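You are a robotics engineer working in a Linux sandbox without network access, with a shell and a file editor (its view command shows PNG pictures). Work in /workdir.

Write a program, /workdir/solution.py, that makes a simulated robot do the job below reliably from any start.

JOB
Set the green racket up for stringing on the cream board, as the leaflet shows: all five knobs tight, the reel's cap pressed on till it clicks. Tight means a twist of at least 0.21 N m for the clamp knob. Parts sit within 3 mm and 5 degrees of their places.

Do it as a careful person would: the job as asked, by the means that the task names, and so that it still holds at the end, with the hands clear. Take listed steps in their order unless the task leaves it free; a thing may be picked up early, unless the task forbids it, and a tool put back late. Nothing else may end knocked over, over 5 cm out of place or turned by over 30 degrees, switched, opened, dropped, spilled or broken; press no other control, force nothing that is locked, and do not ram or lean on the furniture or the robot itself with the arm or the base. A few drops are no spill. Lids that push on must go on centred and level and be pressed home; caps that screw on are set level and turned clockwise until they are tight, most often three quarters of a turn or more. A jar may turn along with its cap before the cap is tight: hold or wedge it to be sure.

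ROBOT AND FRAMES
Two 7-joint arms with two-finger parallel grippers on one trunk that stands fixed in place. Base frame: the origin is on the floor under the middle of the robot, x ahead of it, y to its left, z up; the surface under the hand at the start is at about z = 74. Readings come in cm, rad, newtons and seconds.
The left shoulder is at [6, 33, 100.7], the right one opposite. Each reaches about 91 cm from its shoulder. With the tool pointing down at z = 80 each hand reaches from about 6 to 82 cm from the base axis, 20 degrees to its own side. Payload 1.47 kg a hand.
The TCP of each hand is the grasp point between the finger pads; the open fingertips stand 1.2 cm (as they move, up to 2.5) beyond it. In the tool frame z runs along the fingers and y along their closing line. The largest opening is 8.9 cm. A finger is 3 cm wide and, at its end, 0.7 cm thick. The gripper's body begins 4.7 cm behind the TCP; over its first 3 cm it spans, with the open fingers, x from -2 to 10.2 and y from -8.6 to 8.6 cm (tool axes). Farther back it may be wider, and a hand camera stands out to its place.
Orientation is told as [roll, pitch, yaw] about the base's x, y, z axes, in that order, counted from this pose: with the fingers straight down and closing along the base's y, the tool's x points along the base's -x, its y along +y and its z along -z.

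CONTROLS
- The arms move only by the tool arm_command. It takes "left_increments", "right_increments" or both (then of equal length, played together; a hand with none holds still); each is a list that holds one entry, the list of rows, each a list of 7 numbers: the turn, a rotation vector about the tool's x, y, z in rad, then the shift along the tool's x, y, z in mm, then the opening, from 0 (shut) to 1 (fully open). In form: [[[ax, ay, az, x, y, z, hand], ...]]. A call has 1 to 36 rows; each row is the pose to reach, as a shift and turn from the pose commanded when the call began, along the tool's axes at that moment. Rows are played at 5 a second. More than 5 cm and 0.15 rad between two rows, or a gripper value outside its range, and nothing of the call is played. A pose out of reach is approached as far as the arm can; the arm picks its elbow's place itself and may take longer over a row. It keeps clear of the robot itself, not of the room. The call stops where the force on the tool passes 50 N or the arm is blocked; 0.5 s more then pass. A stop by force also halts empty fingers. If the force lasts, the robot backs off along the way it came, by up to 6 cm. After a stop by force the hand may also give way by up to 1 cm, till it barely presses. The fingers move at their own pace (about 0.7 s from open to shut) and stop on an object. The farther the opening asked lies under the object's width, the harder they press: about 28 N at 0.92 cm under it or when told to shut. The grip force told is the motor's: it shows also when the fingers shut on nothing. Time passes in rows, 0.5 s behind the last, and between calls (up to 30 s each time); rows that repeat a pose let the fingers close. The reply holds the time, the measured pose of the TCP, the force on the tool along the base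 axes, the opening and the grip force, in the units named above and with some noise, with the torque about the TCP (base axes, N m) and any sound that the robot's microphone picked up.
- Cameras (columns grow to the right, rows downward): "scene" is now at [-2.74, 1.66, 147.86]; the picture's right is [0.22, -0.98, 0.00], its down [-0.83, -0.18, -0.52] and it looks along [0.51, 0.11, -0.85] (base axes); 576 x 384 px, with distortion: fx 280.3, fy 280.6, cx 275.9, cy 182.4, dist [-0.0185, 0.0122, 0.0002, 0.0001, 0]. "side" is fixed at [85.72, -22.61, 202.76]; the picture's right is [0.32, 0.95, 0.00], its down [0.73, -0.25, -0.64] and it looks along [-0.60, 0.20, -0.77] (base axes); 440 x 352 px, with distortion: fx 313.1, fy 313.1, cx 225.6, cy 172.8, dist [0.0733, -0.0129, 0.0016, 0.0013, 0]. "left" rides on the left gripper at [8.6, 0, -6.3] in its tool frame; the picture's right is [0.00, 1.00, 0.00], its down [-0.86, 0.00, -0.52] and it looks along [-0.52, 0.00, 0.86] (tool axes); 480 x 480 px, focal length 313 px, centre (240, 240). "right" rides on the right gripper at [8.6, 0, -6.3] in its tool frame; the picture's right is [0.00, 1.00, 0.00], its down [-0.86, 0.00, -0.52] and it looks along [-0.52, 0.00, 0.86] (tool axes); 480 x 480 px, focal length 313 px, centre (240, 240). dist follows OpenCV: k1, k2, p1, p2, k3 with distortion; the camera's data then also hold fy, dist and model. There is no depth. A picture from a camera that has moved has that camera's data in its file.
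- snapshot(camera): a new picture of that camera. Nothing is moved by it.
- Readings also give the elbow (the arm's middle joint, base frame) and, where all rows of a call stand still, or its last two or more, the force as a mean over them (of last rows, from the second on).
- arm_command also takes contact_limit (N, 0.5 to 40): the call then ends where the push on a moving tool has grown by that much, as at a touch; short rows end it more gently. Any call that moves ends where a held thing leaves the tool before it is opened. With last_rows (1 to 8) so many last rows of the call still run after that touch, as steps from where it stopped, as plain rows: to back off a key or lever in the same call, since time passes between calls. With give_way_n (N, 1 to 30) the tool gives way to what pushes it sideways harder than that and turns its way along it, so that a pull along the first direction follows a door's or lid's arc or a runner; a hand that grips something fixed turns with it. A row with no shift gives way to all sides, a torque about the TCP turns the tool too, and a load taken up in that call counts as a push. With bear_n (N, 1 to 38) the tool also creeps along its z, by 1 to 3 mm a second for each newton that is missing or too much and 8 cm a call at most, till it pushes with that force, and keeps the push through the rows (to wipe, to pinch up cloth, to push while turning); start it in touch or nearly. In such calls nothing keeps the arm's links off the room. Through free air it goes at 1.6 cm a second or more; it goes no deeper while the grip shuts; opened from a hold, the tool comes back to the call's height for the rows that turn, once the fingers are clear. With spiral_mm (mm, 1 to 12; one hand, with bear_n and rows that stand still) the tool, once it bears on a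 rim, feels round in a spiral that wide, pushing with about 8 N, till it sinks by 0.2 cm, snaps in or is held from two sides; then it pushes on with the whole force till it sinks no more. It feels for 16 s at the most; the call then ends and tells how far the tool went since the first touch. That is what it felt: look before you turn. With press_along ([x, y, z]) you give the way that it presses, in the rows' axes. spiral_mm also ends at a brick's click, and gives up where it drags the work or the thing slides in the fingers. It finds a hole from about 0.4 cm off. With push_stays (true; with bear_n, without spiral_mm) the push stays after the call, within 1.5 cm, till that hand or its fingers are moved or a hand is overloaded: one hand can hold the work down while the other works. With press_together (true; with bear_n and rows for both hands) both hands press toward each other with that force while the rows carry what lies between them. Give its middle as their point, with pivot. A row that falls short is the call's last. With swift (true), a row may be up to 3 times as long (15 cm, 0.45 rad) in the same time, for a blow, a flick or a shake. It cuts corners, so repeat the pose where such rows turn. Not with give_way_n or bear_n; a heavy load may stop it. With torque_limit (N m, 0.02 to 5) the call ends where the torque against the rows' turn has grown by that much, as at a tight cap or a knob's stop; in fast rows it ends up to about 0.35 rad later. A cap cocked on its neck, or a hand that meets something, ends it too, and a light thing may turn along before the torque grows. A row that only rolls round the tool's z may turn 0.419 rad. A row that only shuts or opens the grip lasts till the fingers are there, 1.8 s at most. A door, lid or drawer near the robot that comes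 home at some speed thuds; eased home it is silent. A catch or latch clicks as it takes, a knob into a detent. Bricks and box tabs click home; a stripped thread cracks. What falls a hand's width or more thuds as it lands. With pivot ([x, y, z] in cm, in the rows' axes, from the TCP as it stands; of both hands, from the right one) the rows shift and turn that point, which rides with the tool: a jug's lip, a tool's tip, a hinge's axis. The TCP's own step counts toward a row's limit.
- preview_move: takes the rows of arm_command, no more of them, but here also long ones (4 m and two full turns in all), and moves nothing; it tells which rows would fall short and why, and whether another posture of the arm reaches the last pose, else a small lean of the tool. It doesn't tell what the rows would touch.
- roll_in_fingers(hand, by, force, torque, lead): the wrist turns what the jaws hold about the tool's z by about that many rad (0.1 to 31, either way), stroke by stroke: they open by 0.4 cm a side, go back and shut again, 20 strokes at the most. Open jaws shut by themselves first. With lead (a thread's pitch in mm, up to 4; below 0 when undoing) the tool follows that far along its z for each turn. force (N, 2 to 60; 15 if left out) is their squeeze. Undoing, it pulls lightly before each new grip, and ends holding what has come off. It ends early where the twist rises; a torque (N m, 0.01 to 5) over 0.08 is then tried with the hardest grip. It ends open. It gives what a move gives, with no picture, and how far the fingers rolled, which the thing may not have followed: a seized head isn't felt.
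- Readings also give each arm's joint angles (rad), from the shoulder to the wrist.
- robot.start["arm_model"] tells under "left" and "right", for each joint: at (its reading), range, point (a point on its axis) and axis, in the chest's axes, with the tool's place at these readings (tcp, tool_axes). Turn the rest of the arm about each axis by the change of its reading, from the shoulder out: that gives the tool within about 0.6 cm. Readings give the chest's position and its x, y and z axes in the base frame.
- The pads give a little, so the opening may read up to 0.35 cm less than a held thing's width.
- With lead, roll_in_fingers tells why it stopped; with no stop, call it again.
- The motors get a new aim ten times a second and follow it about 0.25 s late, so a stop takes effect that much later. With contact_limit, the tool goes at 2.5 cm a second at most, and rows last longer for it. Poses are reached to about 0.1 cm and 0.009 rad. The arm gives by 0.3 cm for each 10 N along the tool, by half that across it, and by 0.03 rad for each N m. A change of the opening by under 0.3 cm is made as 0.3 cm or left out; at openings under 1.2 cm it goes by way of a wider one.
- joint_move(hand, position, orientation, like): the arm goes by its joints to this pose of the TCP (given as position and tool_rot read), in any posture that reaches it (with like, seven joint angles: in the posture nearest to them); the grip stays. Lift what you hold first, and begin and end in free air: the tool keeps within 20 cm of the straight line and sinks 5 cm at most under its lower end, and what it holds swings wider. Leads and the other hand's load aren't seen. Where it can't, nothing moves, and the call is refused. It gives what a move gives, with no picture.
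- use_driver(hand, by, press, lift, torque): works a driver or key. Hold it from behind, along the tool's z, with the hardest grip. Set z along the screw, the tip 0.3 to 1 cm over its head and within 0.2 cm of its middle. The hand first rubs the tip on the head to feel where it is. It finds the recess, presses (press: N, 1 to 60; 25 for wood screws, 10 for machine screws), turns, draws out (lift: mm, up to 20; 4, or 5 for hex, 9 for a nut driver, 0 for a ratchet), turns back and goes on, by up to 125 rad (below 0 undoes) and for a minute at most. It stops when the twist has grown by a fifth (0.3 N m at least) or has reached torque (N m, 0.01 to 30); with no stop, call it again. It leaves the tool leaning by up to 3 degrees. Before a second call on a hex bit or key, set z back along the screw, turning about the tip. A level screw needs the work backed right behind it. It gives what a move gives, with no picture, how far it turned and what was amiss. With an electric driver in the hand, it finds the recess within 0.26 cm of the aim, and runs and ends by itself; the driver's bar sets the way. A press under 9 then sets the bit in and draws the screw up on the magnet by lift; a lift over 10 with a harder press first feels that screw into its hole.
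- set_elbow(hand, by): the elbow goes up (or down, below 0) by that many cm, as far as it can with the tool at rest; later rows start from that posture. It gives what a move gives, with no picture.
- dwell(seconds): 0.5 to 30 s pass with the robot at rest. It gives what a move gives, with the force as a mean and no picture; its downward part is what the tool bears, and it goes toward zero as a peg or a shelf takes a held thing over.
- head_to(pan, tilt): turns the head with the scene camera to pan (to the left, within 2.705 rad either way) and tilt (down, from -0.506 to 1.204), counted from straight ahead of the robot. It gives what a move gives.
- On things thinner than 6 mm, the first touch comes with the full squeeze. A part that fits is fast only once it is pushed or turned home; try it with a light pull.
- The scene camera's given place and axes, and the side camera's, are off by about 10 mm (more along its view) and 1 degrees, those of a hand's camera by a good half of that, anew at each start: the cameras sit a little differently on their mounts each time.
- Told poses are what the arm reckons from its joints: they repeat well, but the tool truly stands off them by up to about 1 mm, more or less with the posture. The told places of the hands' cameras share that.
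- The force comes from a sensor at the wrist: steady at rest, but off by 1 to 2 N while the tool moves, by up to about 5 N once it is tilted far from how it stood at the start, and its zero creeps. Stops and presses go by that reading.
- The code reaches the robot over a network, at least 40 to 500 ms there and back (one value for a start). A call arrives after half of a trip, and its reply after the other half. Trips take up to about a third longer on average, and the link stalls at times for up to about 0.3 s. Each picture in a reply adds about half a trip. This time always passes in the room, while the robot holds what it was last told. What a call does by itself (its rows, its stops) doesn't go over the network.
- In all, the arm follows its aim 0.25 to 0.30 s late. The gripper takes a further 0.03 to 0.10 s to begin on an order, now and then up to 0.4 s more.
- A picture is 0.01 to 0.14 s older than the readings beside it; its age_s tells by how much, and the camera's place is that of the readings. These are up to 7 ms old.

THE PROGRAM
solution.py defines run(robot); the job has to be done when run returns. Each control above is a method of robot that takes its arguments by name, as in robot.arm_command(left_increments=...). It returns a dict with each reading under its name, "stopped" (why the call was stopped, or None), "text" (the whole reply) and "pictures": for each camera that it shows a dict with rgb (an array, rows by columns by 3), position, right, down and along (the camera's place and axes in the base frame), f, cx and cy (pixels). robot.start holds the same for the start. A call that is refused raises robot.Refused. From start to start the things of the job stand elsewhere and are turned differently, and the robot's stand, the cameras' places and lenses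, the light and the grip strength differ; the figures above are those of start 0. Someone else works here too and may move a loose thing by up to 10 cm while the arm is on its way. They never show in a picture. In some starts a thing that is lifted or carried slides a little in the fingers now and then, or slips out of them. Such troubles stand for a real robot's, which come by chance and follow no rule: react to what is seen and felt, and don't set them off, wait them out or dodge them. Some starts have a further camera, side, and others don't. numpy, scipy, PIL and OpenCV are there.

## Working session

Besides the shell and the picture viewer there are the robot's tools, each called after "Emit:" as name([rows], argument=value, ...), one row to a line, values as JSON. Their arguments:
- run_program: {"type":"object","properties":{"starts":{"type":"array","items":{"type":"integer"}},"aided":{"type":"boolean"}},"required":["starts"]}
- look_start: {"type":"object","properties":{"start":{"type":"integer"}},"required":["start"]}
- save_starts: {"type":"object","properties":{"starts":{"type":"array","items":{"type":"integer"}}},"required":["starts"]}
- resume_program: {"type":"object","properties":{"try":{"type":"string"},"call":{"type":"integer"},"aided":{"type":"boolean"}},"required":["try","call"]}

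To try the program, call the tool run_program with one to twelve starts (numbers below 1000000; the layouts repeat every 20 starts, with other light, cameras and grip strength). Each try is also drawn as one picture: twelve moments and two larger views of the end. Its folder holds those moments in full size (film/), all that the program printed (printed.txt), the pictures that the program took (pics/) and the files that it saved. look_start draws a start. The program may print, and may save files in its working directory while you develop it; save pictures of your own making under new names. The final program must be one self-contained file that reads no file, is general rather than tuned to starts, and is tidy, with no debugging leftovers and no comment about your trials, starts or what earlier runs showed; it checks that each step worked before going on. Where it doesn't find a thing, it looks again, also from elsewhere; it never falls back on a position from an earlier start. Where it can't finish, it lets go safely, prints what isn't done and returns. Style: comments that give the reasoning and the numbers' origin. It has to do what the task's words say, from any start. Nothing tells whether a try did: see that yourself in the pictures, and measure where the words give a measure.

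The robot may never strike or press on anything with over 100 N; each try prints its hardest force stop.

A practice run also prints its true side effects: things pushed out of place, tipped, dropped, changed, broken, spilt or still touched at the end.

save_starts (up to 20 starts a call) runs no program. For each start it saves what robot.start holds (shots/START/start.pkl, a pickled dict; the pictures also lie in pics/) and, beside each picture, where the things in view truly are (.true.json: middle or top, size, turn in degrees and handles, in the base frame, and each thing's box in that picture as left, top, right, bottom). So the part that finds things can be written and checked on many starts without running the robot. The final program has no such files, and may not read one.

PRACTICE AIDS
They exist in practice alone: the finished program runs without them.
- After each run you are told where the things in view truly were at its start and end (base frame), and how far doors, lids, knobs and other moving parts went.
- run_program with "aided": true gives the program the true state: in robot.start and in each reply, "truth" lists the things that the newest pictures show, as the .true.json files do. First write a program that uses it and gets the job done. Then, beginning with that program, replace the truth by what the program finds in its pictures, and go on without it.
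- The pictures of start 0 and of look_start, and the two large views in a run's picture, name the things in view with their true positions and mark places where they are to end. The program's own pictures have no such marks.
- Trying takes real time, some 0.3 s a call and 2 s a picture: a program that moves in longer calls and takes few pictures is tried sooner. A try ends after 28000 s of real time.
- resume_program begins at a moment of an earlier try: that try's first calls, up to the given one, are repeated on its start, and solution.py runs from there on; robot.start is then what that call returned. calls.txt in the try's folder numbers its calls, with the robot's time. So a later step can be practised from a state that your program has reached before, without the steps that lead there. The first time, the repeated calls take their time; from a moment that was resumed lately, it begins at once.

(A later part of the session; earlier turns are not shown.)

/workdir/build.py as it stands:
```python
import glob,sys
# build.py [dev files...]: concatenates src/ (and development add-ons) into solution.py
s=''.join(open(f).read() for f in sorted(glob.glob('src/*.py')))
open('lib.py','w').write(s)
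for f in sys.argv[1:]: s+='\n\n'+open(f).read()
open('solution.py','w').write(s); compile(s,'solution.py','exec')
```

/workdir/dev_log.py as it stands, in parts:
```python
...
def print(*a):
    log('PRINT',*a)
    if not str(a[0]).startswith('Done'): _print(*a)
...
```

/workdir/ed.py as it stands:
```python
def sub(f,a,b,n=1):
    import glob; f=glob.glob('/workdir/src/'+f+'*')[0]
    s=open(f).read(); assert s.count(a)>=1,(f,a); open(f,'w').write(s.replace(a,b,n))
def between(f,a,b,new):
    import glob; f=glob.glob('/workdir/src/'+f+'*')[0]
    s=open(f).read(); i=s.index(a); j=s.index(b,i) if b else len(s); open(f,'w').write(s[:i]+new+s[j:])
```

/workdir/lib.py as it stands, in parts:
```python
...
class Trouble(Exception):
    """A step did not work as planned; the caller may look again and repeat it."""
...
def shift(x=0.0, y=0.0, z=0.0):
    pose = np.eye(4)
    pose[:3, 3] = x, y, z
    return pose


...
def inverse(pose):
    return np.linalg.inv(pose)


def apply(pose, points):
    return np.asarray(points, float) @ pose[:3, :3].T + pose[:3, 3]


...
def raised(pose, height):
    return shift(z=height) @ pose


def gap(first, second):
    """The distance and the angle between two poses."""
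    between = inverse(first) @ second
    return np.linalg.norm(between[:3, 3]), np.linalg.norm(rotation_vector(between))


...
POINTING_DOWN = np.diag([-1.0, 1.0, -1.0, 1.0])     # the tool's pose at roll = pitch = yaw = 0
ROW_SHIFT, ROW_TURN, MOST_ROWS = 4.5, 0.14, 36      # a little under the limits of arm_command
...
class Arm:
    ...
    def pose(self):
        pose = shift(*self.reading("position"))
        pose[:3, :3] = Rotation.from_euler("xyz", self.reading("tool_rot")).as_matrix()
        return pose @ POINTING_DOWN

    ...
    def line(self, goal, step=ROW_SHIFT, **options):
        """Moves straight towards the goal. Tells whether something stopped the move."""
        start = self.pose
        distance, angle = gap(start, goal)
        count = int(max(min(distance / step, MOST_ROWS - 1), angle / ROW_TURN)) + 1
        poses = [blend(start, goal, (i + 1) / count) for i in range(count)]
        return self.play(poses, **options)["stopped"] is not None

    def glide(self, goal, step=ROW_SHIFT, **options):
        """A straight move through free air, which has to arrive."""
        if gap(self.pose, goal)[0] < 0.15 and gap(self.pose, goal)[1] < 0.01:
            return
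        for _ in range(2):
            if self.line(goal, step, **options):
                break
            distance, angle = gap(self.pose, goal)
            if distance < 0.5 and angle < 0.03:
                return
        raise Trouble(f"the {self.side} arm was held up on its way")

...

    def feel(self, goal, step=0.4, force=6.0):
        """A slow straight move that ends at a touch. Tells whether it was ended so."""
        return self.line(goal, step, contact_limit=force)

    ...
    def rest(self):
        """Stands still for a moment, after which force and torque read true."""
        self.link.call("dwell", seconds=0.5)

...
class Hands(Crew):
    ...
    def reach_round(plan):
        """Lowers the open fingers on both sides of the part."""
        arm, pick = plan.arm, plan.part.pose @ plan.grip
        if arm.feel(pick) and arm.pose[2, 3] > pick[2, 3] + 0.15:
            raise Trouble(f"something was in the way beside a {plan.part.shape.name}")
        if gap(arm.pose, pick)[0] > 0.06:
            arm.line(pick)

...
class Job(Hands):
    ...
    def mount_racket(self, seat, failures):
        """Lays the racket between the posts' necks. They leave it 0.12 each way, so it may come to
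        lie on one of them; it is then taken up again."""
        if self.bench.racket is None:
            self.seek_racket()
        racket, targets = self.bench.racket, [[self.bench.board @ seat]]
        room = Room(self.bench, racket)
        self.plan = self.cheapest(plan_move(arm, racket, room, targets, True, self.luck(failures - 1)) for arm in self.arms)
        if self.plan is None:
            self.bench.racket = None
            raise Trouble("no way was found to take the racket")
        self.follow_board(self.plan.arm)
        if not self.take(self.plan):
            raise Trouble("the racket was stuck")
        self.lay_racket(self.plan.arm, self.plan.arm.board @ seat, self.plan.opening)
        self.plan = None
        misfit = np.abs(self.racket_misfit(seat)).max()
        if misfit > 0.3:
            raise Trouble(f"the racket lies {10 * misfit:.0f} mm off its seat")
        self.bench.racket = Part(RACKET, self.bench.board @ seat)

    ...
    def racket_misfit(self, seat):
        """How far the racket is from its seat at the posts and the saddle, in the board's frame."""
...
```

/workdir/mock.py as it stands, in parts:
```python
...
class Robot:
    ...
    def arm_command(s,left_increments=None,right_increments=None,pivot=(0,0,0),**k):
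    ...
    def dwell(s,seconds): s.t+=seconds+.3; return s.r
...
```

Emit:
run_program(starts=[403,404,407,411,413,414], aided=true)

```text
start 403: the program ran to its end; ended at 614 s after 353 calls; force stops 0; side effects: none; picture: runs/023_start403/film.png
truly, at the start (base frame, cm): stringing board middle [41.5, 23.0, 78.3], turned -90.0 degrees; part-strung racket middle [61.0, 2.9, 77.1], turned -90.0 degrees; frame post middle [43.3, -9.1, 77.1], turned -90.0 degrees; clamp pad middle [28.2, -10.6, 75.2], turned 63.0 degrees; frame post middle [43.3, -14.9, 77.1], turned -90.0 degrees; clamp pad middle [38.5, -33.0, 74.5], turned 50.0 degrees; frame post middle [43.3, -20.7, 77.1], turned -90.0 degrees; clamp pad middle [31.7, -20.7, 75.3], turned -90.0 degrees; frame post middle [41.5, -26.0, 77.1], turned 33.0 degrees; clamp pad middle [45.0, -36.8, 74.5], turned 32.0 degrees; shaft saddle middle [61.1, 70.9, 77.0], turned -142.0 degrees; shaft bar middle [58.0, 63.8, 75.4], turned -90.0 degrees; string reel middle [45.7, 63.9, 76.0], turned -59.0 degrees; brake ring middle [43.2, 73.7, 74.4], turned 40.0 degrees; clamp knob middle [36.3, -8.0, 75.7], turned 8.0 degrees; clamp knob middle [37.5, -14.9, 75.7], turned 90.0 degrees
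truly, at the end (base frame, cm): stringing board middle [41.5, 23.0, 78.3], turned -90.0 degrees; part-strung racket middle [41.6, 33.0, 80.1], turned -90.0 degrees; frame post middle [51.9, 18.6, 78.4], turned 179.0 degrees; clamp pad middle [28.2, -10.6, 75.2], turned 63.0 degrees; frame post middle [51.9, 5.0, 78.4], turned 165.0 degrees; clamp pad middle [38.5, -33.0, 74.5], turned 50.0 degrees; frame post middle [31.1, 18.6, 78.4], turned -137.0 degrees; clamp pad middle [31.7, -20.7, 75.3], turned -90.0 degrees; frame post middle [31.1, 5.0, 78.4], turned -87.0 degrees; clamp pad middle [45.0, -36.8, 74.5], turned 32.0 degrees; shaft saddle middle [41.5, 44.0, 78.3], turned -90.0 degrees; shaft bar middle [41.5, 44.1, 81.1], turned 90.0 degrees; string reel middle [48.7, 34.1, 77.6], turned -60.0 degrees; brake ring middle [43.2, 73.7, 74.4], turned 40.0 degrees; clamp knob middle [36.3, -8.0, 75.7], turned 8.0 degrees; clamp knob middle [37.5, -14.9, 75.7], turned 90.0 degrees
Trying again, since a racket was dropped on purpose.
The racket is set up for stringing.
clock 614.3

start 404: the program ran to its end; ended at 751 s after 368 calls; force stops 0; side effects: none; picture: runs/023_start404/film.png
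truly, at the start (base frame, cm): stringing board middle [35.3, 23.1, 78.3], turned -89.0 degrees; part-strung racket middle [56.0, 2.9, 77.1], turned -90.0 degrees; frame post middle [38.0, -8.1, 77.1], turned -86.0 degrees; clamp pad middle [26.5, -8.9, 75.3], turned -86.0 degrees; frame post middle [31.4, -31.9, 76.3], turned -26.0 degrees; clamp pad middle [26.9, -14.7, 75.3], turned -86.0 degrees; frame post middle [39.6, -31.7, 76.3], turned -17.0 degrees; clamp pad middle [26.0, -22.2, 75.3], turned 144.0 degrees; frame post middle [39.3, -25.5, 77.1], turned -86.0 degrees; clamp pad middle [25.0, -28.7, 75.3], turned -42.0 degrees; shaft saddle middle [28.6, 67.1, 76.2], turned -47.0 degrees; shaft bar middle [52.5, 63.0, 75.4], turned -90.0 degrees; string reel middle [32.2, 56.6, 75.5], turned 15.0 degrees; brake ring middle [36.2, 72.8, 74.4], turned -117.0 degrees; clamp knob middle [32.3, -8.5, 75.7], turned 94.0 degrees; clamp knob middle [32.7, -14.3, 75.7], turned 94.0 degrees
truly, at the end (base frame, cm): stringing board middle [35.3, 23.1, 78.3], turned -89.0 degrees; part-strung racket middle [35.2, 32.9, 80.1], turned -89.0 degrees; frame post middle [45.7, 18.8, 78.4], turned 140.0 degrees; clamp pad middle [26.5, -8.9, 75.3], turned -86.0 degrees; frame post middle [24.9, 18.4, 78.4], turned 142.0 degrees; clamp pad middle [26.9, -14.7, 75.3], turned -86.0 degrees; frame post middle [25.2, 4.8, 78.4], turned 46.0 degrees; clamp pad middle [26.0, -22.2, 75.3], turned 144.0 degrees; frame post middle [45.9, 5.2, 78.4], turned -40.0 degrees; clamp pad middle [25.0, -28.7, 75.3], turned -42.0 degrees; shaft saddle middle [35.0, 44.1, 78.3], turned 91.0 degrees; shaft bar middle [35.0, 44.1, 81.1], turned 91.0 degrees; string reel middle [42.3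, 34.2, 77.6], turned -164.0 degrees; brake ring middle [36.2, 72.8, 74.4], turned -117.0 degrees; clamp knob middle [32.3, -8.5, 75.7], turned 94.0 degrees; clamp knob middle [32.7, -14.3, 75.7], turned 94.0 degrees
Trying again, since a post was not where it had been seen.
Trying again, since a racket was dropped on purpose.
The racket is set up for stringing.
clock 750.8

start 407: the program ran to its end; ended at 637 s after 339 calls; force stops 0; side effects: none; picture: runs/023_start407/film.png
truly, at the start (base frame, cm): stringing board middle [35.8, 29.3, 78.3], turned -91.0 degrees; part-strung racket middle [54.3, 7.5, 77.1], turned -90.0 degrees; frame post middle [37.5, -5.0, 77.1], turned -94.0 degrees; clamp pad middle [24.8, -1.4, 75.3], turned -37.0 degrees; frame post middle [37.1, -10.7, 77.1], turned -94.0 degrees; clamp pad middle [30.3, -31.0, 74.5], turned -51.0 degrees; frame post middle [36.8, -16.5, 77.1], turned -94.0 degrees; clamp pad middle [26.0, -10.8, 75.3], turned 163.0 degrees; frame post middle [37.3, -23.5, 77.1], turned 161.0 degrees; clamp pad middle [24.8, -21.5, 75.3], turned -94.0 degrees; shaft saddle middle [35.6, 78.3, 76.2], turned 12.0 degrees; shaft bar middle [52.5, 68.0, 75.4], turned -90.0 degrees; string reel middle [44.0, 60.4, 76.3], turned -168.0 degrees; brake ring middle [55.3, 73.5, 75.2], turned -133.0 degrees; clamp knob middle [31.7, -4.6, 75.7], turned 86.0 degrees; clamp knob middle [31.4, -10.3, 75.7], turned 86.0 degrees
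truly, at the end (base frame, cm): stringing board middle [35.8, 29.3, 78.3], turned -91.0 degrees; part-strung racket middle [36.0, 39.3, 80.1], turned -91.0 degrees; frame post middle [46.1, 24.8, 78.4], turned -20.0 degrees; clamp pad middle [24.8, -1.4, 75.3], turned -37.0 degrees; frame post middle [46.0, 11.1, 78.4], turned -169.0 degrees; clamp pad middle [30.3, -31.0, 74.5], turned -51.0 degrees; frame post middle [25.3, 25.0, 78.4], turned 100.0 degrees; clamp pad middle [26.0, -10.8, 75.3], turned 163.0 degrees; frame post middle [25.2, 11.4, 78.4], turned 38.0 degrees; clamp pad middle [24.8, -21.5, 75.3], turned -94.0 degrees; shaft saddle middle [36.1, 50.3, 78.3], turned 89.0 degrees; shaft bar middle [36.1, 50.3, 81.1], turned 89.0 degrees; string reel middle [43.1, 40.1, 77.6], turned 12.0 degrees; brake ring middle [55.3, 73.5, 75.2], turned -133.0 degrees; clamp knob middle [31.7, -4.6, 75.7], turned 86.0 degrees; clamp knob middle [31.4, -10.3, 75.7], turned 86.0 degrees
A view was left out: joint_move was refused: it found no way there; nothing moved
Trying again, since a racket was dropped on purpose.
The racket is set up for stringing.
clock 636.5

start 411: the program ran to its end; ended at 704 s after 351 calls; force stops 0; side effects: none; picture: runs/023_start411/film.png
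truly, at the start (base frame, cm): stringing board middle [61.1, 13.6, 78.3], turned -90.0 degrees; part-strung racket middle [81.0, -7.1, 77.1], turned -90.0 degrees; frame post middle [63.6, -18.1, 77.1], turned -90.0 degrees; clamp pad middle [52.0, -18.0, 75.3], turned -90.0 degrees; frame post middle [68.0, -25.5, 76.8], turned -95.0 degrees; clamp pad middle [52.0, -23.8, 75.3], turned -90.0 degrees; frame post middle [63.6, -29.7, 77.1], turned -90.0 degrees; clamp pad middle [52.9, -50.8, 74.5], turned 60.0 degrees; frame post middle [64.5, -41.8, 76.3], turned -81.0 degrees; clamp pad middle [51.3, -30.1, 75.3], turned -167.0 degrees; shaft saddle middle [57.5, 60.3, 76.2], turned -81.0 degrees; shaft bar middle [77.5, 53.0, 75.4], turned -90.0 degrees; string reel middle [57.4, 46.2, 75.5], turned -13.0 degrees; brake ring middle [61.4, 53.1, 74.4], turned -155.0 degrees; clamp knob middle [57.8, -18.0, 75.7], turned 90.0 degrees; clamp knob middle [57.8, -23.8, 75.7], turned 90.0 degrees
truly, at the end (base frame, cm): stringing board middle [61.1, 13.6, 78.3], turned -90.0 degrees; part-strung racket middle [77.7, -2.8, 75.3], turned -88.0 degrees; frame post middle [71.6, 9.3, 78.4], turned 121.0 degrees; clamp pad middle [52.0, -18.0, 75.3], turned -90.0 degrees; frame post middle [50.9, -4.6, 78.4], turned -48.0 degrees; clamp pad middle [52.0, -23.8, 75.3], turned -90.0 degrees; frame post middle [71.7, -4.4, 78.4], turned -89.0 degrees; clamp pad middle [52.9, -50.8, 74.5], turned 60.0 degrees; frame post middle [50.8, 9.1, 78.4], turned 159.0 degrees; clamp pad middle [51.3, -30.1, 75.3], turned -167.0 degrees; shaft saddle middle [61.0, 34.6, 78.3], turned 90.0 degrees; shaft bar middle [77.5, 53.0, 75.4], turned -90.0 degrees; string reel middle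 [57.4, 46.2, 75.5], turned -13.0 degrees; brake ring middle [61.4, 53.1, 74.4], turned -155.0 degrees; clamp knob middle [57.8, -18.0, 75.7], turned 90.0 degrees; clamp knob middle [57.8, -23.8, 75.7], turned 90.0 degrees
Trying again, since a racket was dropped on purpose.
Trying again, since no way was found to take the racket.
Trying again, since no way was found to take the racket.
Trying again, since no way was found to take the racket.
Stopped, since no way was found to take the racket. Not done: 1 x racket, 1 x bar, 1 x reel
clock 703.6

start 413: the program ran to its end; ended at 724 s after 337 calls; force stops 0; side effects: none; picture: runs/023_start413/film.png
truly, at the start (base frame, cm): stringing board middle [40.7, 17.6, 78.3], turned -90.0 degrees; part-strung racket middle [61.0, -2.1, 77.1], turned -90.0 degrees; frame post middle [43.3, -14.1, 77.1], turned -90.0 degrees; clamp pad middle [31.7, -14.1, 75.3], turned -90.0 degrees; frame post middle [43.3, -19.9, 77.1], turned -90.0 degrees; clamp pad middle [31.7, -19.9, 75.3], turned -90.0 degrees; frame post middle [43.3, -25.7, 77.1], turned -90.0 degrees; clamp pad middle [46.2, -38.5, 74.5], turned -29.0 degrees; frame post middle [43.3, -31.5, 77.1], turned -90.0 degrees; clamp pad middle [35.4, -45.1, 74.5], turned -147.0 degrees; shaft saddle middle [54.5, 64.7, 77.0], turned -96.0 degrees; shaft bar middle [54.3, 57.7, 75.4], turned -96.0 degrees; string reel middle [36.9, 54.7, 75.5], turned -128.0 degrees; brake ring middle [54.7, 47.9, 75.2], turned 20.0 degrees; clamp knob middle [37.5, -14.1, 75.7], turned 90.0 degrees; clamp knob middle [37.5, -19.9, 75.7], turned 90.0 degrees
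truly, at the end (base frame, cm): stringing board middle [40.7, 17.6, 78.3], turned -90.0 degrees; part-strung racket middle [40.7, 27.3, 80.1], turned -90.0 degrees; frame post middle [51.1, 13.1, 78.4], turned 180.0 degrees; clamp pad middle [31.7, -14.1, 75.3], turned -90.0 degrees; frame post middle [30.3, 13.2, 78.4], turned -173.0 degrees; clamp pad middle [31.7, -19.9, 75.3], turned -90.0 degrees; frame post middle [30.2, -0.4, 78.4], turned 156.0 degrees; clamp pad middle [46.2, -38.5, 74.5], turned -29.0 degrees; frame post middle [51.1, -0.5, 78.4], turned 165.0 degrees; clamp pad middle [35.4, -45.1, 74.5], turned -147.0 degrees; shaft saddle middle [40.8, 38.6, 78.3], turned 90.0 degrees; shaft bar middle [40.8, 38.5, 81.1], turned 90.0 degrees; string reel middle [48.0, 28.6, 77.6], turned 36.0 degrees; brake ring middle [54.7, 47.9, 75.2], turned 20.0 degrees; clamp knob middle [37.5, -14.1, 75.7], turned 90.0 degrees; clamp knob middle [37.5, -19.9, 75.7], turned 90.0 degrees
Trying again, since a racket was dropped on purpose.
The racket is set up for stringing.
clock 723.6

start 414: the program ran to its end; ended at 897 s after 460 calls; force stops 0; side effects: none; picture: runs/023_start414/film.png
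truly, at the start (base frame, cm): stringing board middle [59.0, 13.3, 78.3], turned -89.0 degrees; part-strung racket middle [81.0, -7.1, 77.1], turned -90.0 degrees; frame post middle [63.3, -19.1, 77.1], turned -90.0 degrees; clamp pad middle [50.4, -16.6, 75.3], turned -104.0 degrees; frame post middle [63.3, -24.9, 77.1], turned -90.0 degrees; clamp pad middle [67.2, -47.8, 74.5], turned 61.0 degrees; frame post middle [63.3, -30.7, 77.1], turned -90.0 degrees; clamp pad middle [48.9, -22.6, 75.3], turned -110.0 degrees; frame post middle [67.7, -39.4, 76.7], turned -168.0 degrees; clamp pad middle [54.2, -47.0, 74.5], turned 91.0 degrees; shaft saddle middle [76.8, 64.3, 76.9], turned 157.0 degrees; shaft bar middle [77.5, 53.0, 75.4], turned -90.0 degrees; string reel middle [66.3, 48.7, 76.2], turned -70.0 degrees; brake ring middle [78.2, 30.1, 74.4], turned -36.0 degrees; clamp knob middle [57.5, -19.1, 75.7], turned 90.0 degrees; clamp knob middle [57.5, -24.9, 75.7], turned 90.0 degrees
truly, at the end (base frame, cm): stringing board middle [59.0, 13.3, 78.3], turned -89.0 degrees; part-strung racket middle [58.9, 23.2, 80.1], turned -88.0 degrees; frame post middle [69.6, 9.0, 78.4], turned -178.0 degrees; clamp pad middle [50.4, -16.6, 75.3], turned -104.0 degrees; frame post middle [48.7, 8.7, 78.4], turned 63.0 degrees; clamp pad middle [67.2, -47.8, 74.5], turned 61.0 degrees; frame post middle [69.8, -4.6, 78.4], turned 166.0 degrees; clamp pad middle [48.9, -22.6, 75.3], turned -110.0 degrees; frame post middle [48.9, -5.0, 78.4], turned -36.0 degrees; clamp pad middle [54.2, -47.0, 74.5], turned 91.0 degrees; shaft saddle middle [58.6, 34.3, 78.3], turned -89.0 degrees; shaft bar middle [58.7, 34.2, 81.1], turned -89.0 degrees; string reel middle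 [66.1, 24.4, 77.6], turned -99.0 degrees; brake ring middle [78.2, 30.1, 74.4], turned -36.0 degrees; clamp knob middle [57.5, -19.1, 75.7], turned 90.0 degrees; clamp knob middle [57.5, -24.9, 75.7], turned 90.0 degrees
Trying again, since the right arm was held up on its way.
Trying again, since the left arm was held up on its way.
Trying again, since the left arm was held up on its way.
Trying again, since a racket was dropped on purpose.
The racket is set up for stringing.
clock 897.3
```

```bash
cd /workdir; grep -h "way_out\|misfit" runs/023*/log.txt | cut -c1-160; echo; grep -B4 -A1 "held up" runs/023_start414/log.txt | cut -c1-200; echo; grep -A6 "DROP" runs/023_start411/log.txt | cut -c1-200; for s in 403 404 407 413 414; do grep -A14 "DROP" runs/023_start$s/log.txt | grep "racket (\|plan\|taken" | cut -c1-170; done
```

```text
524/98 misfit [[0.15, 0.03, 0.02], [0.21, 0.03, -0.03], [0.15, -0.05, -0.07], [0.21, -0.05, -0.12], [0.06, -0.01, 0.07]]
586/101 way_out [0.8 0.  0. ]
657/127 misfit [[0.13, -0.06, -0.0], [0.13, -0.06, -0.01], [0.13, -0.07, -0.04], [0.13, -0.07, -0.05], [0.12, -0.06, 0.01]]
717/129 way_out [-2.4  -0.03 -0.  ]
554/99 misfit [[0.1, 0.08, -0.08], [0.08, 0.08, -0.03], [0.1, 0.11, -0.04], [0.08, 0.11, 0.0], [0.14, 0.09, -0.14]]
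624/97 misfit [[-0.07, -0.19, -0.02], [-0.12, -0.19, -0.01], [-0.06, -0.1, -0.06], [-0.12, -0.1, -0.06], [0.04, -0.14, -0.06]]
688/98 way_out [-1.2  0.  -0. ]
800/129 misfit [[0.18, 0.1, -0.07], [0.29, 0.1, -0.06], [0.18, -0.08, 0.02], [0.3, -0.08, 0.02], [-0.03, 0.01, -0.04]]

255/69    feel False short 0.04 [  3.52 -27.03   0.2 ] F[ 0.5  0.  -0.9] T[ 0.    0.06 -0.01] w3.28/27.7  
260/69  taken [  3.5  -27.03   9.44] F[ 0.5  0.2 -1.1] T[-0.03  0.07  0.  ] w3.28/27.7  
264/70 HEARD thud joint_move
264/70 STOP joint_move stopped (right hand): the held thing left the tool; the commanded pose is now the measured one
264/70 PRINT Trying again, since the right arm was held up on its way.
289/73 survey [51.3   5.57 91.38] [29, 30, 31, 32, 33] saddle[76.7 64.2 76.9]t10m0.64 bar[77.4 53.  75.4]t0m0.92 knob[81.3 48.3 75.7]t0m0.75 reel[66.3 48.7 76.2]t15m0.73 ring[78.1 30.1 74.5]t0m0.90 ca
--
409/78    bear 8.0 {'spiral_mm': 1.5} [-10.42  -6.78   0.13] F[3.4 2.6 4.4] T[-0.02  0.08 -0.04] w3.13/27.6   []
415/78    fit_on v 42 sup0.75 d(tool) [ 0.08 -0.01 -0.09] rot [-0. -0. -0.]
415/78 == saddle [ 0.   32.25] 0
425/79 plan  left saddle[76.7 64.2 76.9]t10m0.64 cost4.1 tilt0.87/0.79 open8.9 sweep0.0 tip [ 0.   -0.71  2.29] goal [58.5  34.31 76.13]
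433/79 PRINT Trying again, since the left arm was held up on its way.
439/79 survey [76.72 64.24 76.92] [] bar[77.4 53.  75.4]t0m0.92 knob[81.3 48.3 75.7]t0m0.75 reel[66.3 48.7 76.2]t15m0.73 ring[78.1 30.1 74.5]t0m0.90 cap[53.6 53.9 75. ]t0m0.76 pad[ 54.2 -46.9  74.5]t0
460/85 survey [64.13 52.18 76.13] [45, 46, 47, 48, 49] ring[78.1 30.  74.5]t0m0.90 pad[ 54.2 -46.9  74.5]t0m0.85 pad[ 67.1 -47.7  74.5]t0m0.87 pad[ 48.8 -22.6  75.3]t0m0.84 pad[ 50.3 -16.6  75.4]t0m0.
460/85 == saddle [ 0.   32.25] 1
471/86 plan  left saddle[76.7 64.3 76.9]t10m0.70 cost4.2 tilt0.87/0.79 open8.9 sweep0.0 tip [ 0.   -0.71  2.29] goal [58.5  34.31 76.13]
477/86 PRINT Trying again, since the left arm was held up on its way.
484/86 survey [76.75 64.27 76.9 ] [] ring[78.1 30.  74.5]t0m0.90 pad[ 54.2 -46.9  74.5]t0m0.85 pad[ 67.1 -47.7  74.5]t0m0.87 pad[ 48.8 -22.6  75.3]t0m0.84 pad[ 50.3 -16.6  75.4]t0m0.82 knob[ 55.2 -39.

432/91 DROP racket [ 76.86 -21.96  86.65]
434/91    empty [ 15.38 -24.47  10.49] F[ 0.4 -0.7  0.5] T[0.07 0.09 0.04] w2.2/0.1  
435/91 PRINT Trying again, since a racket was dropped on purpose.
456/99 racket (array([ 78.57, -23.93,  74.96]), array([0.01, 0.01, 0.03]), np.float64(0.64), np.float64(0.51))
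456/100 PRINT Trying again, since no way was found to take the racket.
493/111 racket None
527/123 racket (array([ 78.65, -24.05,  74.88]), array([ 0.02, -0.02,  0.03]), np.float64(0.66), np.float64(0.42))
423/88 racket (array([ 56.5 , -11.44,  76.6 ]), array([-0.01,  0.11, -0.01]), np.float64(0.65), np.float64(0.56))
450/98 plan  left racket[ 56.5 -11.4  76.6]t6m0.56 cost2.2 tilt0.07/0.18 open1.6 sweep0.0 tip [ 0.14 23.88 -0.77] goal [41.5  11.86 80.11]
480/98  taken [ 15.06 -23.34  11.57] F[ 0.7 -0.1 -0.9] T[-0.04  0.1   0.01] w0.72/27.9  
539/117 racket (array([51.6 , -8.45, 76.63]), array([ 0.  ,  0.12, -0.  ]), np.float64(0.57), np.float64(0.46))
564/126 plan  right racket[51.6 -8.4 76.6]t7m0.46 cost0.7 tilt0.18/0.24 open2.5 sweep0.0 tip [ 0.14 21.25 -0.76] goal [35.42 11.72 80.15]
600/126  taken [ 15.98 -20.45  10.85] F[-0.2 -0.5 -1.5] T[ 0.02 -0.02  0.  ] w0.72/27.5  
449/90 racket (array([51.42, -7.71, 76.66]), array([-0.  ,  0.12, -0.  ]), np.float64(0.6), np.float64(0.47))
472/98 plan  right racket[51.4 -7.7 76.7]t7m0.47 cost1.7 tilt0.35/0.33 open2.0 sweep0.0 tip [ 0.   17.26 -0.74] goal [35.76 17.95 80.17]
503/98  taken [ 16.03 -25.63  11.14] F[-0.4  0.2 -1.4] T[-0.14 -0.04 -0.01] w0.71/28.0  
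499/88 racket (array([ 58.67, -19.99,  75.12]), array([ 0.01, -0.01,  0.04]), np.float64(0.62), np.float64(0.53))
535/96 plan  left racket[ 58.7 -20.   75.1]t1m0.53 cost1.6 tilt0.19/0.18 open2.0 sweep0.0 tip [ 0.14 25.25 -0.77] goal [40.68  6.4  80.11]
569/96  taken [ 18.23 -26.2   10.43] F[-1.2 -0.7  0. ] T[ 0.1  -0.13  0.01] w0.71/28.3  
684/119 racket (array([ 72.16, -15.09,  81.55]), array([-0.1 ,  0.61, -0.08]), np.float64(0.73), np.float64(0.64))
717/128 plan  left racket[ 72.2 -15.1  81.6]t35m0.64 cost4.8 tilt0.62/0.72 open1.6 sweep0.0 tip [ 0.35 26.25 -0.59] goal [59.21  2.07 80.13]
748/128  taken [ 12.78 -17.41  16.7 ] F[-0.3  0.4 -1.6] T[-0.09 -0.04  0.04] w0.72/28.3  
```

```bash
cd /workdir; awk '$0~/ 42[5-9]\.| 43[0-4]\./' runs/023_start414/calls.txt | cut -c1-250 | head -20; head -3 runs/023_start414/calls.txt | cut -c1-200; grep -A12 "== saddle.* 2" runs/023_start414/log.txt | cut -c1-200; grep -h -A3 "== saddle" runs/020_start114/log.txt runs/022_start214/log.txt | cut -c1-160
```

```text
200 425.0 s dwell
201 425.2 s snapshot
202 428.1 s arm_command
203 430.7 s joint_move
204 431.7 s arm_command
205 432.6 s arm_command
206 433.8 s arm_command
1 3.4 s joint_move
2 7.4 s joint_move
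3 8.7 s dwell
504/90 == saddle [ 0.   32.25] 2
513/90 plan  left saddle[76.7 64.3 76.9]t10m0.70 cost4.3 tilt0.87/0.79 open8.9 sweep0.0 tip [ 0.   -0.71  2.29] goal [58.5  34.31 76.13]
520/90    confirm v 58 sup0.89 d(tool) [-0.03 -0.02 -0.04] rot [ 0.  0. -0.]
529/90    feel False short -0.05 [18.58 61.5  -0.02] F[-0.6  0.4 -2.9] T[-0.03 -0.11  0.03] w7.2/28.0  
534/90  taken [18.58 61.59  9.91] F[-0.2  0.1 -2.4] T[ 0.02 -0.02  0.04] w7.2/28.0  
541/91    load v 59 sup0.80 SLID [0.13 0.   0.07] [ 0.    0.06 -0.  ]
541/91    spot_studs v 59 sup0.00 d(tool) [0. 0. 0.] rot [ 0. -0. -0.]
541/91    spot_studs v 59 sup0.00 d(tool) [0. 0. 0.] rot [ 0. -0. -0.]
561/99    landmarks sup0.70 [59.16  2.03 76.2 ] 0.0157
561/99    landmarks sup0.70 [59.16  2.03 76.2 ] 0.0157
561/99    landmarks sup0.70 [59.16  2.03 76.2 ] 0.0157
561/100    landmarks sup0.70 [59.16  2.03 76.2 ] 0.0157
561/100 follow [59.16  2.03 76.2 ] 0.0157
440/110 == saddle [ 0.   32.25] 0
450/111 plan  left saddle[76.7 64.3 76.9]t10m0.55 cost4.1 tilt0.87/0.79 open8.9 sweep0.3 tip [ 0.   -0.71  2.29] goal [58.74 34.26 76.13]
459/111 PRINT Trying again, since the left arm was held up on its way.
466/111 survey [76.75 64.32 76.88] [] bar[77.5 53.  75.4]t0m0.92 knob[81.3 48.3 75.7]t0m0.71 reel[66.3 48.7 76.2]t15m0.76 ring[78.2 30.1 74.5]t0m0.83 cap[53.6 5
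--
489/116 == saddle [ 0.   32.25] 1
499/117 plan  left saddle[76.8 64.3 76.9]t10m0.63 cost4.3 tilt0.87/0.79 open8.9 sweep0.3 tip [ 0.   -0.71  2.29] goal [58.74 34.26 76.13]
507/117 PRINT Trying again, since the left arm was held up on its way.
514/117 survey [76.75 64.31 76.85] [] ring[78.2 30.1 74.5]t0m0.83 pad[ 54.3 -47.   74.5]t0m0.84 pad[ 67.1 -47.8  74.5]t0m0.87 pad[ 49.  -22.6  75.3]t0m0.82 pad[
--
537/122 == saddle [ 0.   32.25] 2
547/122 plan  left saddle[76.8 64.3 76.9]t10m0.58 cost4.3 tilt0.87/0.79 open8.9 sweep0.3 tip [ 0.   -0.71  2.29] goal [58.74 34.26 76.13]
556/123    confirm v 58 sup0.86 d(tool) [-0.02  0.03 -0.02] rot [-0. -0.  0.]
566/123    feel False short -0.05 [18.64 61.51  0.  ] F[ 1.8  0.7 -0.9] T[ 0.04  0.35 -0.17] w7.2/19.7  
--
500/77 == saddle [ 0.   32.25] 0
510/77 plan  left saddle[76.7 64.4 76.9]t10m0.64 cost4.1 tilt0.87/0.79 open8.9 sweep0.0 tip [ 0.   -0.71  2.29] goal [58.61 34.27 76.11]
519/77    confirm v 50 sup0.81 d(tool) [-0.    0.07  0.01] rot [-0. -0.  0.]
532/77    feel False short 0.04 [18.82 61.49  0.13] F[ 0.3  1.3 -1.9] T[-0.09  0.05 -0.16] w7.19/20.0  
--
568/81 == saddle [ 0.   32.25] 1
587/82 plan  left saddle[69.9 48.9 76.5]t90m0.63 cost5.0 tilt0.01/0.00 open8.9 sweep5.5 tip [ 0. -1.  3.] goal [54.91 16.9  77.81]
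601/82    confirm v 59 sup0.84 d(tool) [-0.04 -0.    0.  ] rot [-0.  0. -0.]
611/82    feel False short -0.05 [ 9.48 46.86  1.75] F[ 0.   0.1 -1.6] T[-0.01 -0.05 -0.01] w7.19/19.8  
```

```bash
cd /workdir; cat > dev_y.py <<'E'
def run(robot):
    np.set_printoptions(precision=2,suppress=True)
    r=robot.start; print({k:r[k] for k in r if k.startswith('left')})
    T=shift(*r['left_position']); T[:3,:3]=Rotation.from_euler('xyz',r['left_tool_rot']).as_matrix(); T=T@POINTING_DOWN
    print('wrist',np.linalg.norm(apply(T,(0,0,-24.7))-(6,33,100.7)))
    rows=lambda T,zs:[[[0,0,0,*map(float,10*(inverse(T)@raised(T,-z))[:3,3]),1.0] for z in zs]]
    print(robot.preview_move(left_increments=rows(T,[2,4,6,8,10]))['text'][:700])
    q=robot.arm_command(left_increments=rows(T,[3,6])); print(q['text'][:900])
E
python3 build.py dev_y.py
```

```text
(no output)
```

Emit:
resume_program(try="023_start414", call=203, aided=true)

```text
start 414: the program ran to its end; ended at 432 s after 2 calls; force stops 0; side effects: none; picture: runs/024_start414/film.png
truly, at the start (base frame, cm): stringing board middle [59.0, 13.3, 78.3], turned -89.0 degrees; part-strung racket middle [81.0, -7.1, 77.1], turned -90.0 degrees; frame post middle [63.3, -19.1, 77.1], turned -90.0 degrees; clamp pad middle [50.4, -16.6, 75.3], turned -104.0 degrees; frame post middle [63.3, -24.9, 77.1], turned -90.0 degrees; clamp pad middle [67.2, -47.8, 74.5], turned 61.0 degrees; frame post middle [63.3, -30.7, 77.1], turned -90.0 degrees; clamp pad middle [48.9, -22.6, 75.3], turned -110.0 degrees; frame post middle [67.7, -39.4, 76.7], turned -168.0 degrees; clamp pad middle [54.2, -47.0, 74.5], turned 91.0 degrees; shaft saddle middle [76.8, 64.3, 76.9], turned 157.0 degrees; shaft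 bar middle [77.5, 53.0, 75.4], turned -90.0 degrees; string reel middle [66.3, 48.7, 76.2], turned -70.0 degrees; brake ring middle [78.2, 30.1, 74.4], turned -36.0 degrees; clamp knob middle [57.5, -19.1, 75.7], turned 90.0 degrees; clamp knob middle [57.5, -24.9, 75.7], turned 90.0 degrees
truly, at the end (base frame, cm): stringing board middle [59.0, 13.3, 78.3], turned -89.0 degrees; part-strung racket middle [81.0, -7.1, 77.1], turned -90.0 degrees; frame post middle [69.5, 9.0, 78.4], turned -178.0 degrees; clamp pad middle [50.4, -16.6, 75.3], turned -104.0 degrees; frame post middle [48.8, 8.7, 78.4], turned 63.0 degrees; clamp pad middle [67.2, -47.8, 74.5], turned 61.0 degrees; frame post middle [69.8, -4.6, 78.4], turned 166.0 degrees; clamp pad middle [48.9, -22.6, 75.3], turned -110.0 degrees; frame post middle [48.9, -5.0, 78.4], turned -36.0 degrees; clamp pad middle [54.2, -47.0, 74.5], turned 91.0 degrees; shaft saddle middle [76.8, 64.3, 76.9], turned 157.0 degrees; shaft bar middle [77.5, 53.0, 75.4], turned -90.0 degrees; string reel middle [66.3, 48.7, 76.2], turned -70.0 degrees; brake ring middle [78.2, 30.1, 74.4], turned -36.0 degrees; clamp knob middle [57.5, -19.1, 75.7], turned 90.0 degrees; clamp knob middle [57.5, -24.9, 75.7], turned 90.0 degrees
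{'left_position': [76.16, 64.68, 88.29], 'left_tool_rot': [0.243, 0.845, 2.906], 'left_ft_force': [-0.3, 0.0, 0.6], 'left_torque': [0.08, 0.03, 0.06], 'left_grip_width': 8.89, 'left_grip_force': 0.0, 'left_joint angles': [-0.621, 0.979, 0.033, 1.038, 0.972, 0.972, -1.47], 'left_elbow': [28.31, 48.7, 112.7]}
wrist 68.37030213343465
every row is in reach
clock: 432.2
left_position: [76.21, 64.72, 82.32]
left_tool_rot: [0.244, 0.845, 2.906]
left_ft_force: [0.2, -0.1, 0.2]
left_torque: [0.05, 0.05, 0.02]
left_grip_width: 8.89
left_grip_force: 0.0
left_joint angles: [-0.63, 1.08, 0.061, 1.021, 0.993, 0.915, -1.545]
left_elbow: [29.1, 49.39, 109.9]
right_position: [28.02, -57.98, 105.01]
right_tool_rot: [0.0, 0.0, -3.138]
right_ft_force: [0.4, 0.0, -0.7]
right_torque: [0.0, 0.08, 0.0]
right_grip_width: 5.08
right_grip_force: 0.1
right_joint angles: [-0.824, -0.499, -0.019, 2.271, -0.009, 1.37, -0.845]
right_elbow: [-0.48, -26.21, 128.92]
left joints allow a turn about the tool's z of: [1.571, -4.538]
chest position: [-0.01, -0.0, 100.69]
chest axes: [[1.0, 0.0, 0.0], [0.0, 1.0, 0.0], [0.0, 0.0, 1.0]]
head pan, tilt: [0.01, 0.864]
```

```bash
cd /workdir; cat > dev_y.py <<'E'
def run(robot):
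    print(robot.start['text'][:520])
E
python3 build.py dev_y.py
```

```text
(no output)
```

Emit:
resume_program(try="023_start414", call=204, aided=true)

```text
start 414: the program ran to its end; ended at 432 s after 0 calls; force stops 0; side effects: none; picture: runs/025_start414/film.png
truly, at the start (base frame, cm): stringing board middle [59.0, 13.3, 78.3], turned -89.0 degrees; part-strung racket middle [81.0, -7.1, 77.1], turned -90.0 degrees; frame post middle [63.3, -19.1, 77.1], turned -90.0 degrees; clamp pad middle [50.4, -16.6, 75.3], turned -104.0 degrees; frame post middle [63.3, -24.9, 77.1], turned -90.0 degrees; clamp pad middle [67.2, -47.8, 74.5], turned 61.0 degrees; frame post middle [63.3, -30.7, 77.1], turned -90.0 degrees; clamp pad middle [48.9, -22.6, 75.3], turned -110.0 degrees; frame post middle [67.7, -39.4, 76.7], turned -168.0 degrees; clamp pad middle [54.2, -47.0, 74.5], turned 91.0 degrees; shaft saddle middle [76.8, 64.3, 76.9], turned 157.0 degrees; shaft bar middle [77.5, 53.0, 75.4], turned -90.0 degrees; string reel middle [66.3, 48.7, 76.2], turned -70.0 degrees; brake ring middle [78.2, 30.1, 74.4], turned -36.0 degrees; clamp knob middle [57.5, -19.1, 75.7], turned 90.0 degrees; clamp knob middle [57.5, -24.9, 75.7], turned 90.0 degrees
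truly, at the end (base frame, cm): stringing board middle [59.0, 13.3, 78.3], turned -89.0 degrees; part-strung racket middle [81.0, -7.1, 77.1], turned -90.0 degrees; frame post middle [69.5, 9.0, 78.4], turned -178.0 degrees; clamp pad middle [50.4, -16.6, 75.3], turned -104.0 degrees; frame post middle [48.8, 8.7, 78.4], turned 63.0 degrees; clamp pad middle [67.2, -47.8, 74.5], turned 61.0 degrees; frame post middle [69.8, -4.6, 78.4], turned 166.0 degrees; clamp pad middle [48.9, -22.6, 75.3], turned -110.0 degrees; frame post middle [48.9, -5.0, 78.4], turned -36.0 degrees; clamp pad middle [54.2, -47.0, 74.5], turned 91.0 degrees; shaft saddle middle [76.8, 64.3, 76.9], turned 157.0 degrees; shaft bar middle [77.5, 53.0, 75.4], turned -90.0 degrees; string reel middle [66.3, 48.7, 76.2], turned -70.0 degrees; brake ring middle [78.2, 30.1, 74.4], turned -36.0 degrees; clamp knob middle [57.5, -19.1, 75.7], turned 90.0 degrees; clamp knob middle [57.5, -24.9, 75.7], turned 90.0 degrees
clock: 431.7
left_position: [76.35, 64.82, 84.52]
left_tool_rot: [0.246, 0.846, 2.91]
left_ft_force: [0.1, 0.5, 1.6]
left_torque: [0.06, 0.11, 0.0]
left_grip_width: 8.89
left_grip_force: 0.1
left_joint angles: [-0.628, 1.052, 0.051, 1.012, 0.983, 0.941, -1.511]
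left_elbow: [28.91, 49.3, 110.7]
right_position: [28.0, -58.01, 105.0]
right_tool_rot: [0.0, 0.0, -3.138]
right_ft_force: [0.5, -0.2, -0.7]
right_torque: [0.02, 0.08, 0.0]
right_grip_width: 5.08
right_grip_force: 0.1
right_joint angles: [-0.824, -0.499, -0.0
```

```bash
cd /workdir; cat > dev_y.py <<'E'
def run(robot):
    print(robot.start['left_position'],[robot.dwell(seconds=.5)['left_position'] for _ in range(3)])
E
python3 build.py dev_y.py
```

```text
(no output)
```

Emit:
resume_program(try="023_start414", call=204, aided=true)

```text
start 414: the program ran to its end; ended at 435 s after 3 calls; force stops 0; side effects: none; picture: runs/026_start414/film.png
truly, at the start (base frame, cm): stringing board middle [59.0, 13.3, 78.3], turned -89.0 degrees; part-strung racket middle [81.0, -7.1, 77.1], turned -90.0 degrees; frame post middle [63.3, -19.1, 77.1], turned -90.0 degrees; clamp pad middle [50.4, -16.6, 75.3], turned -104.0 degrees; frame post middle [63.3, -24.9, 77.1], turned -90.0 degrees; clamp pad middle [67.2, -47.8, 74.5], turned 61.0 degrees; frame post middle [63.3, -30.7, 77.1], turned -90.0 degrees; clamp pad middle [48.9, -22.6, 75.3], turned -110.0 degrees; frame post middle [67.7, -39.4, 76.7], turned -168.0 degrees; clamp pad middle [54.2, -47.0, 74.5], turned 91.0 degrees; shaft saddle middle [76.8, 64.3, 76.9], turned 157.0 degrees; shaft bar middle [77.5, 53.0, 75.4], turned -90.0 degrees; string reel middle [66.3, 48.7, 76.2], turned -70.0 degrees; brake ring middle [78.2, 30.1, 74.4], turned -36.0 degrees; clamp knob middle [57.5, -19.1, 75.7], turned 90.0 degrees; clamp knob middle [57.5, -24.9, 75.7], turned 90.0 degrees
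truly, at the end (base frame, cm): stringing board middle [59.0, 13.3, 78.3], turned -89.0 degrees; part-strung racket middle [81.0, -7.1, 77.1], turned -90.0 degrees; frame post middle [69.5, 9.0, 78.4], turned -178.0 degrees; clamp pad middle [50.4, -16.6, 75.3], turned -104.0 degrees; frame post middle [48.8, 8.7, 78.4], turned 63.0 degrees; clamp pad middle [67.2, -47.8, 74.5], turned 61.0 degrees; frame post middle [69.8, -4.6, 78.4], turned 166.0 degrees; clamp pad middle [48.9, -22.6, 75.3], turned -110.0 degrees; frame post middle [48.9, -5.0, 78.4], turned -36.0 degrees; clamp pad middle [54.2, -47.0, 74.5], turned 91.0 degrees; shaft saddle middle [76.8, 64.3, 76.9], turned 157.0 degrees; shaft bar middle [77.5, 53.0, 75.4], turned -90.0 degrees; string reel middle [66.3, 48.7, 76.2], turned -70.0 degrees; brake ring middle [78.2, 30.1, 74.4], turned -36.0 degrees; clamp knob middle [57.5, -19.1, 75.7], turned 90.0 degrees; clamp knob middle [57.5, -24.9, 75.7], turned 90.0 degrees
[76.35, 64.82, 84.52] [[76.24, 64.7, 84.04], [76.24, 64.71, 84.05], [76.24, 64.71, 84.06]]
```

```bash
cd /workdir; export OMP_NUM_THREADS=1; cat > e10.py <<'E'
from ed import *
between('20','    def glide(self','    def feel(self','''    def is_at(self, goal, within, within_angle):
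        distance, angle = gap(self.pose, goal)
        return distance < within and angle < within_angle

    def glide(self, goal, step=ROW_SHIFT, **options):
        """A straight move through free air, which has to arrive."""
        if self.is_at(goal, 0.15, 0.01):
            return
        for _ in range(2):
            if self.line(goal, step, **options):
                break
            if not self.is_at(goal, 0.2, 0.015):
                self.rest()     # a stretched arm may still be on its way when the reply comes
            if self.is_at(goal, 0.5, 0.03):
                return
        raise Trouble(f"the {self.side} arm was held up on its way")

    def settle(self, goal, within=0.04, within_angle=0.01):
        """Friction in the joints leaves the tool up to 1 mm short: small steps take that out."""
        self.glide(goal)
        for _ in range(4):
            error = goal[:3, 3] - self.pose[:3, 3]
            if np.hypot(*error[:2]) < within and self.is_at(goal, 2.2 * within, within_angle):
                return
            self.line(goal)

''')
sub('20','''        distance, angle = gap(self.pose, goal)
        if reply["stopped"] or distance > 1.0 or angle > 0.05:
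''','''        if reply["stopped"] or not self.is_at(goal, 1.0, 0.05):
''')
sub('80','''        if gap(arm.pose, pick)[0] > 0.06:
''','''        if not arm.is_at(pick, 0.06, 0.03):
''')
sub('90','''        misfit = np.abs(self.racket_misfit(seat)).max()
        if misfit > 0.3:
            raise Trouble(f"the racket lies {10 * misfit:.0f} mm off its seat")
''','''        # Once it is down, the posts hold it closely across its length, but leave 0.35 of play along it.
        misfit = self.racket_misfit(seat)
        if np.abs(misfit).max() > 0.4 or abs(misfit[:, 1].mean()) > min(0.22 + 0.02 * failures, 0.3):
            raise Trouble(f"the racket lies {10 * np.abs(misfit).max():.0f} mm off its seat")
''')
E
python3 e10.py; python3 build.py; awk 'length>110{print FILENAME":"FNR": "length}' src/*.py | wc -l;  awk 'length>120{print FILENAME":"FNR": "$0}' src/*.py; python3 - <<'E'
import ast,collections,re
s=open('/workdir/lib.py').read(); t=ast.parse(s)
names=[n.name for n in ast.walk(t) if isinstance(n,(ast.FunctionDef,ast.ClassDef))]+[x.id for n in t.body if isinstance(n,ast.Assign) for tg in n.targets for x in ast.walk(tg) if isinstance(x,ast.Name)]
print([n for n in set(names) if len(re.findall(r'\b'+n+r'\b',s))<2])
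E
```

```text
43
src/60_plan.py:111:     usable = (tilts < MOST_TILT) & (np.linalg.norm((part.pose @ poses @ (0, 0, -24.7, 1))[:, :3] - arm.shoulder, axis=1) < 72)
src/60_plan.py:113:         usable &= np.hypot(*(targets[0][0][:3, 3] - arm.shoulder)[:2]) < 72 + 23 * np.sin(tilts) + 35 * (shape is RACKET)
src/90_job.py:206:         self.plan = self.cheapest(plan_strokes(arm, Part(KNOB, arm.board @ raised(seat, 0.2)), room, self.luck(failures))
src/90_job.py:272:         self.plan = self.cheapest(plan_move(arm, racket, room, targets, True, self.luck(failures - 1)) for arm in self.arms)
src/90_job.py:309:                 racket = max((refine(RACKET, pose, views, FROM_AFAR) for pose in (self.bench.racket.pose, arm.board @ seat)),
['run', 'on_level']
```

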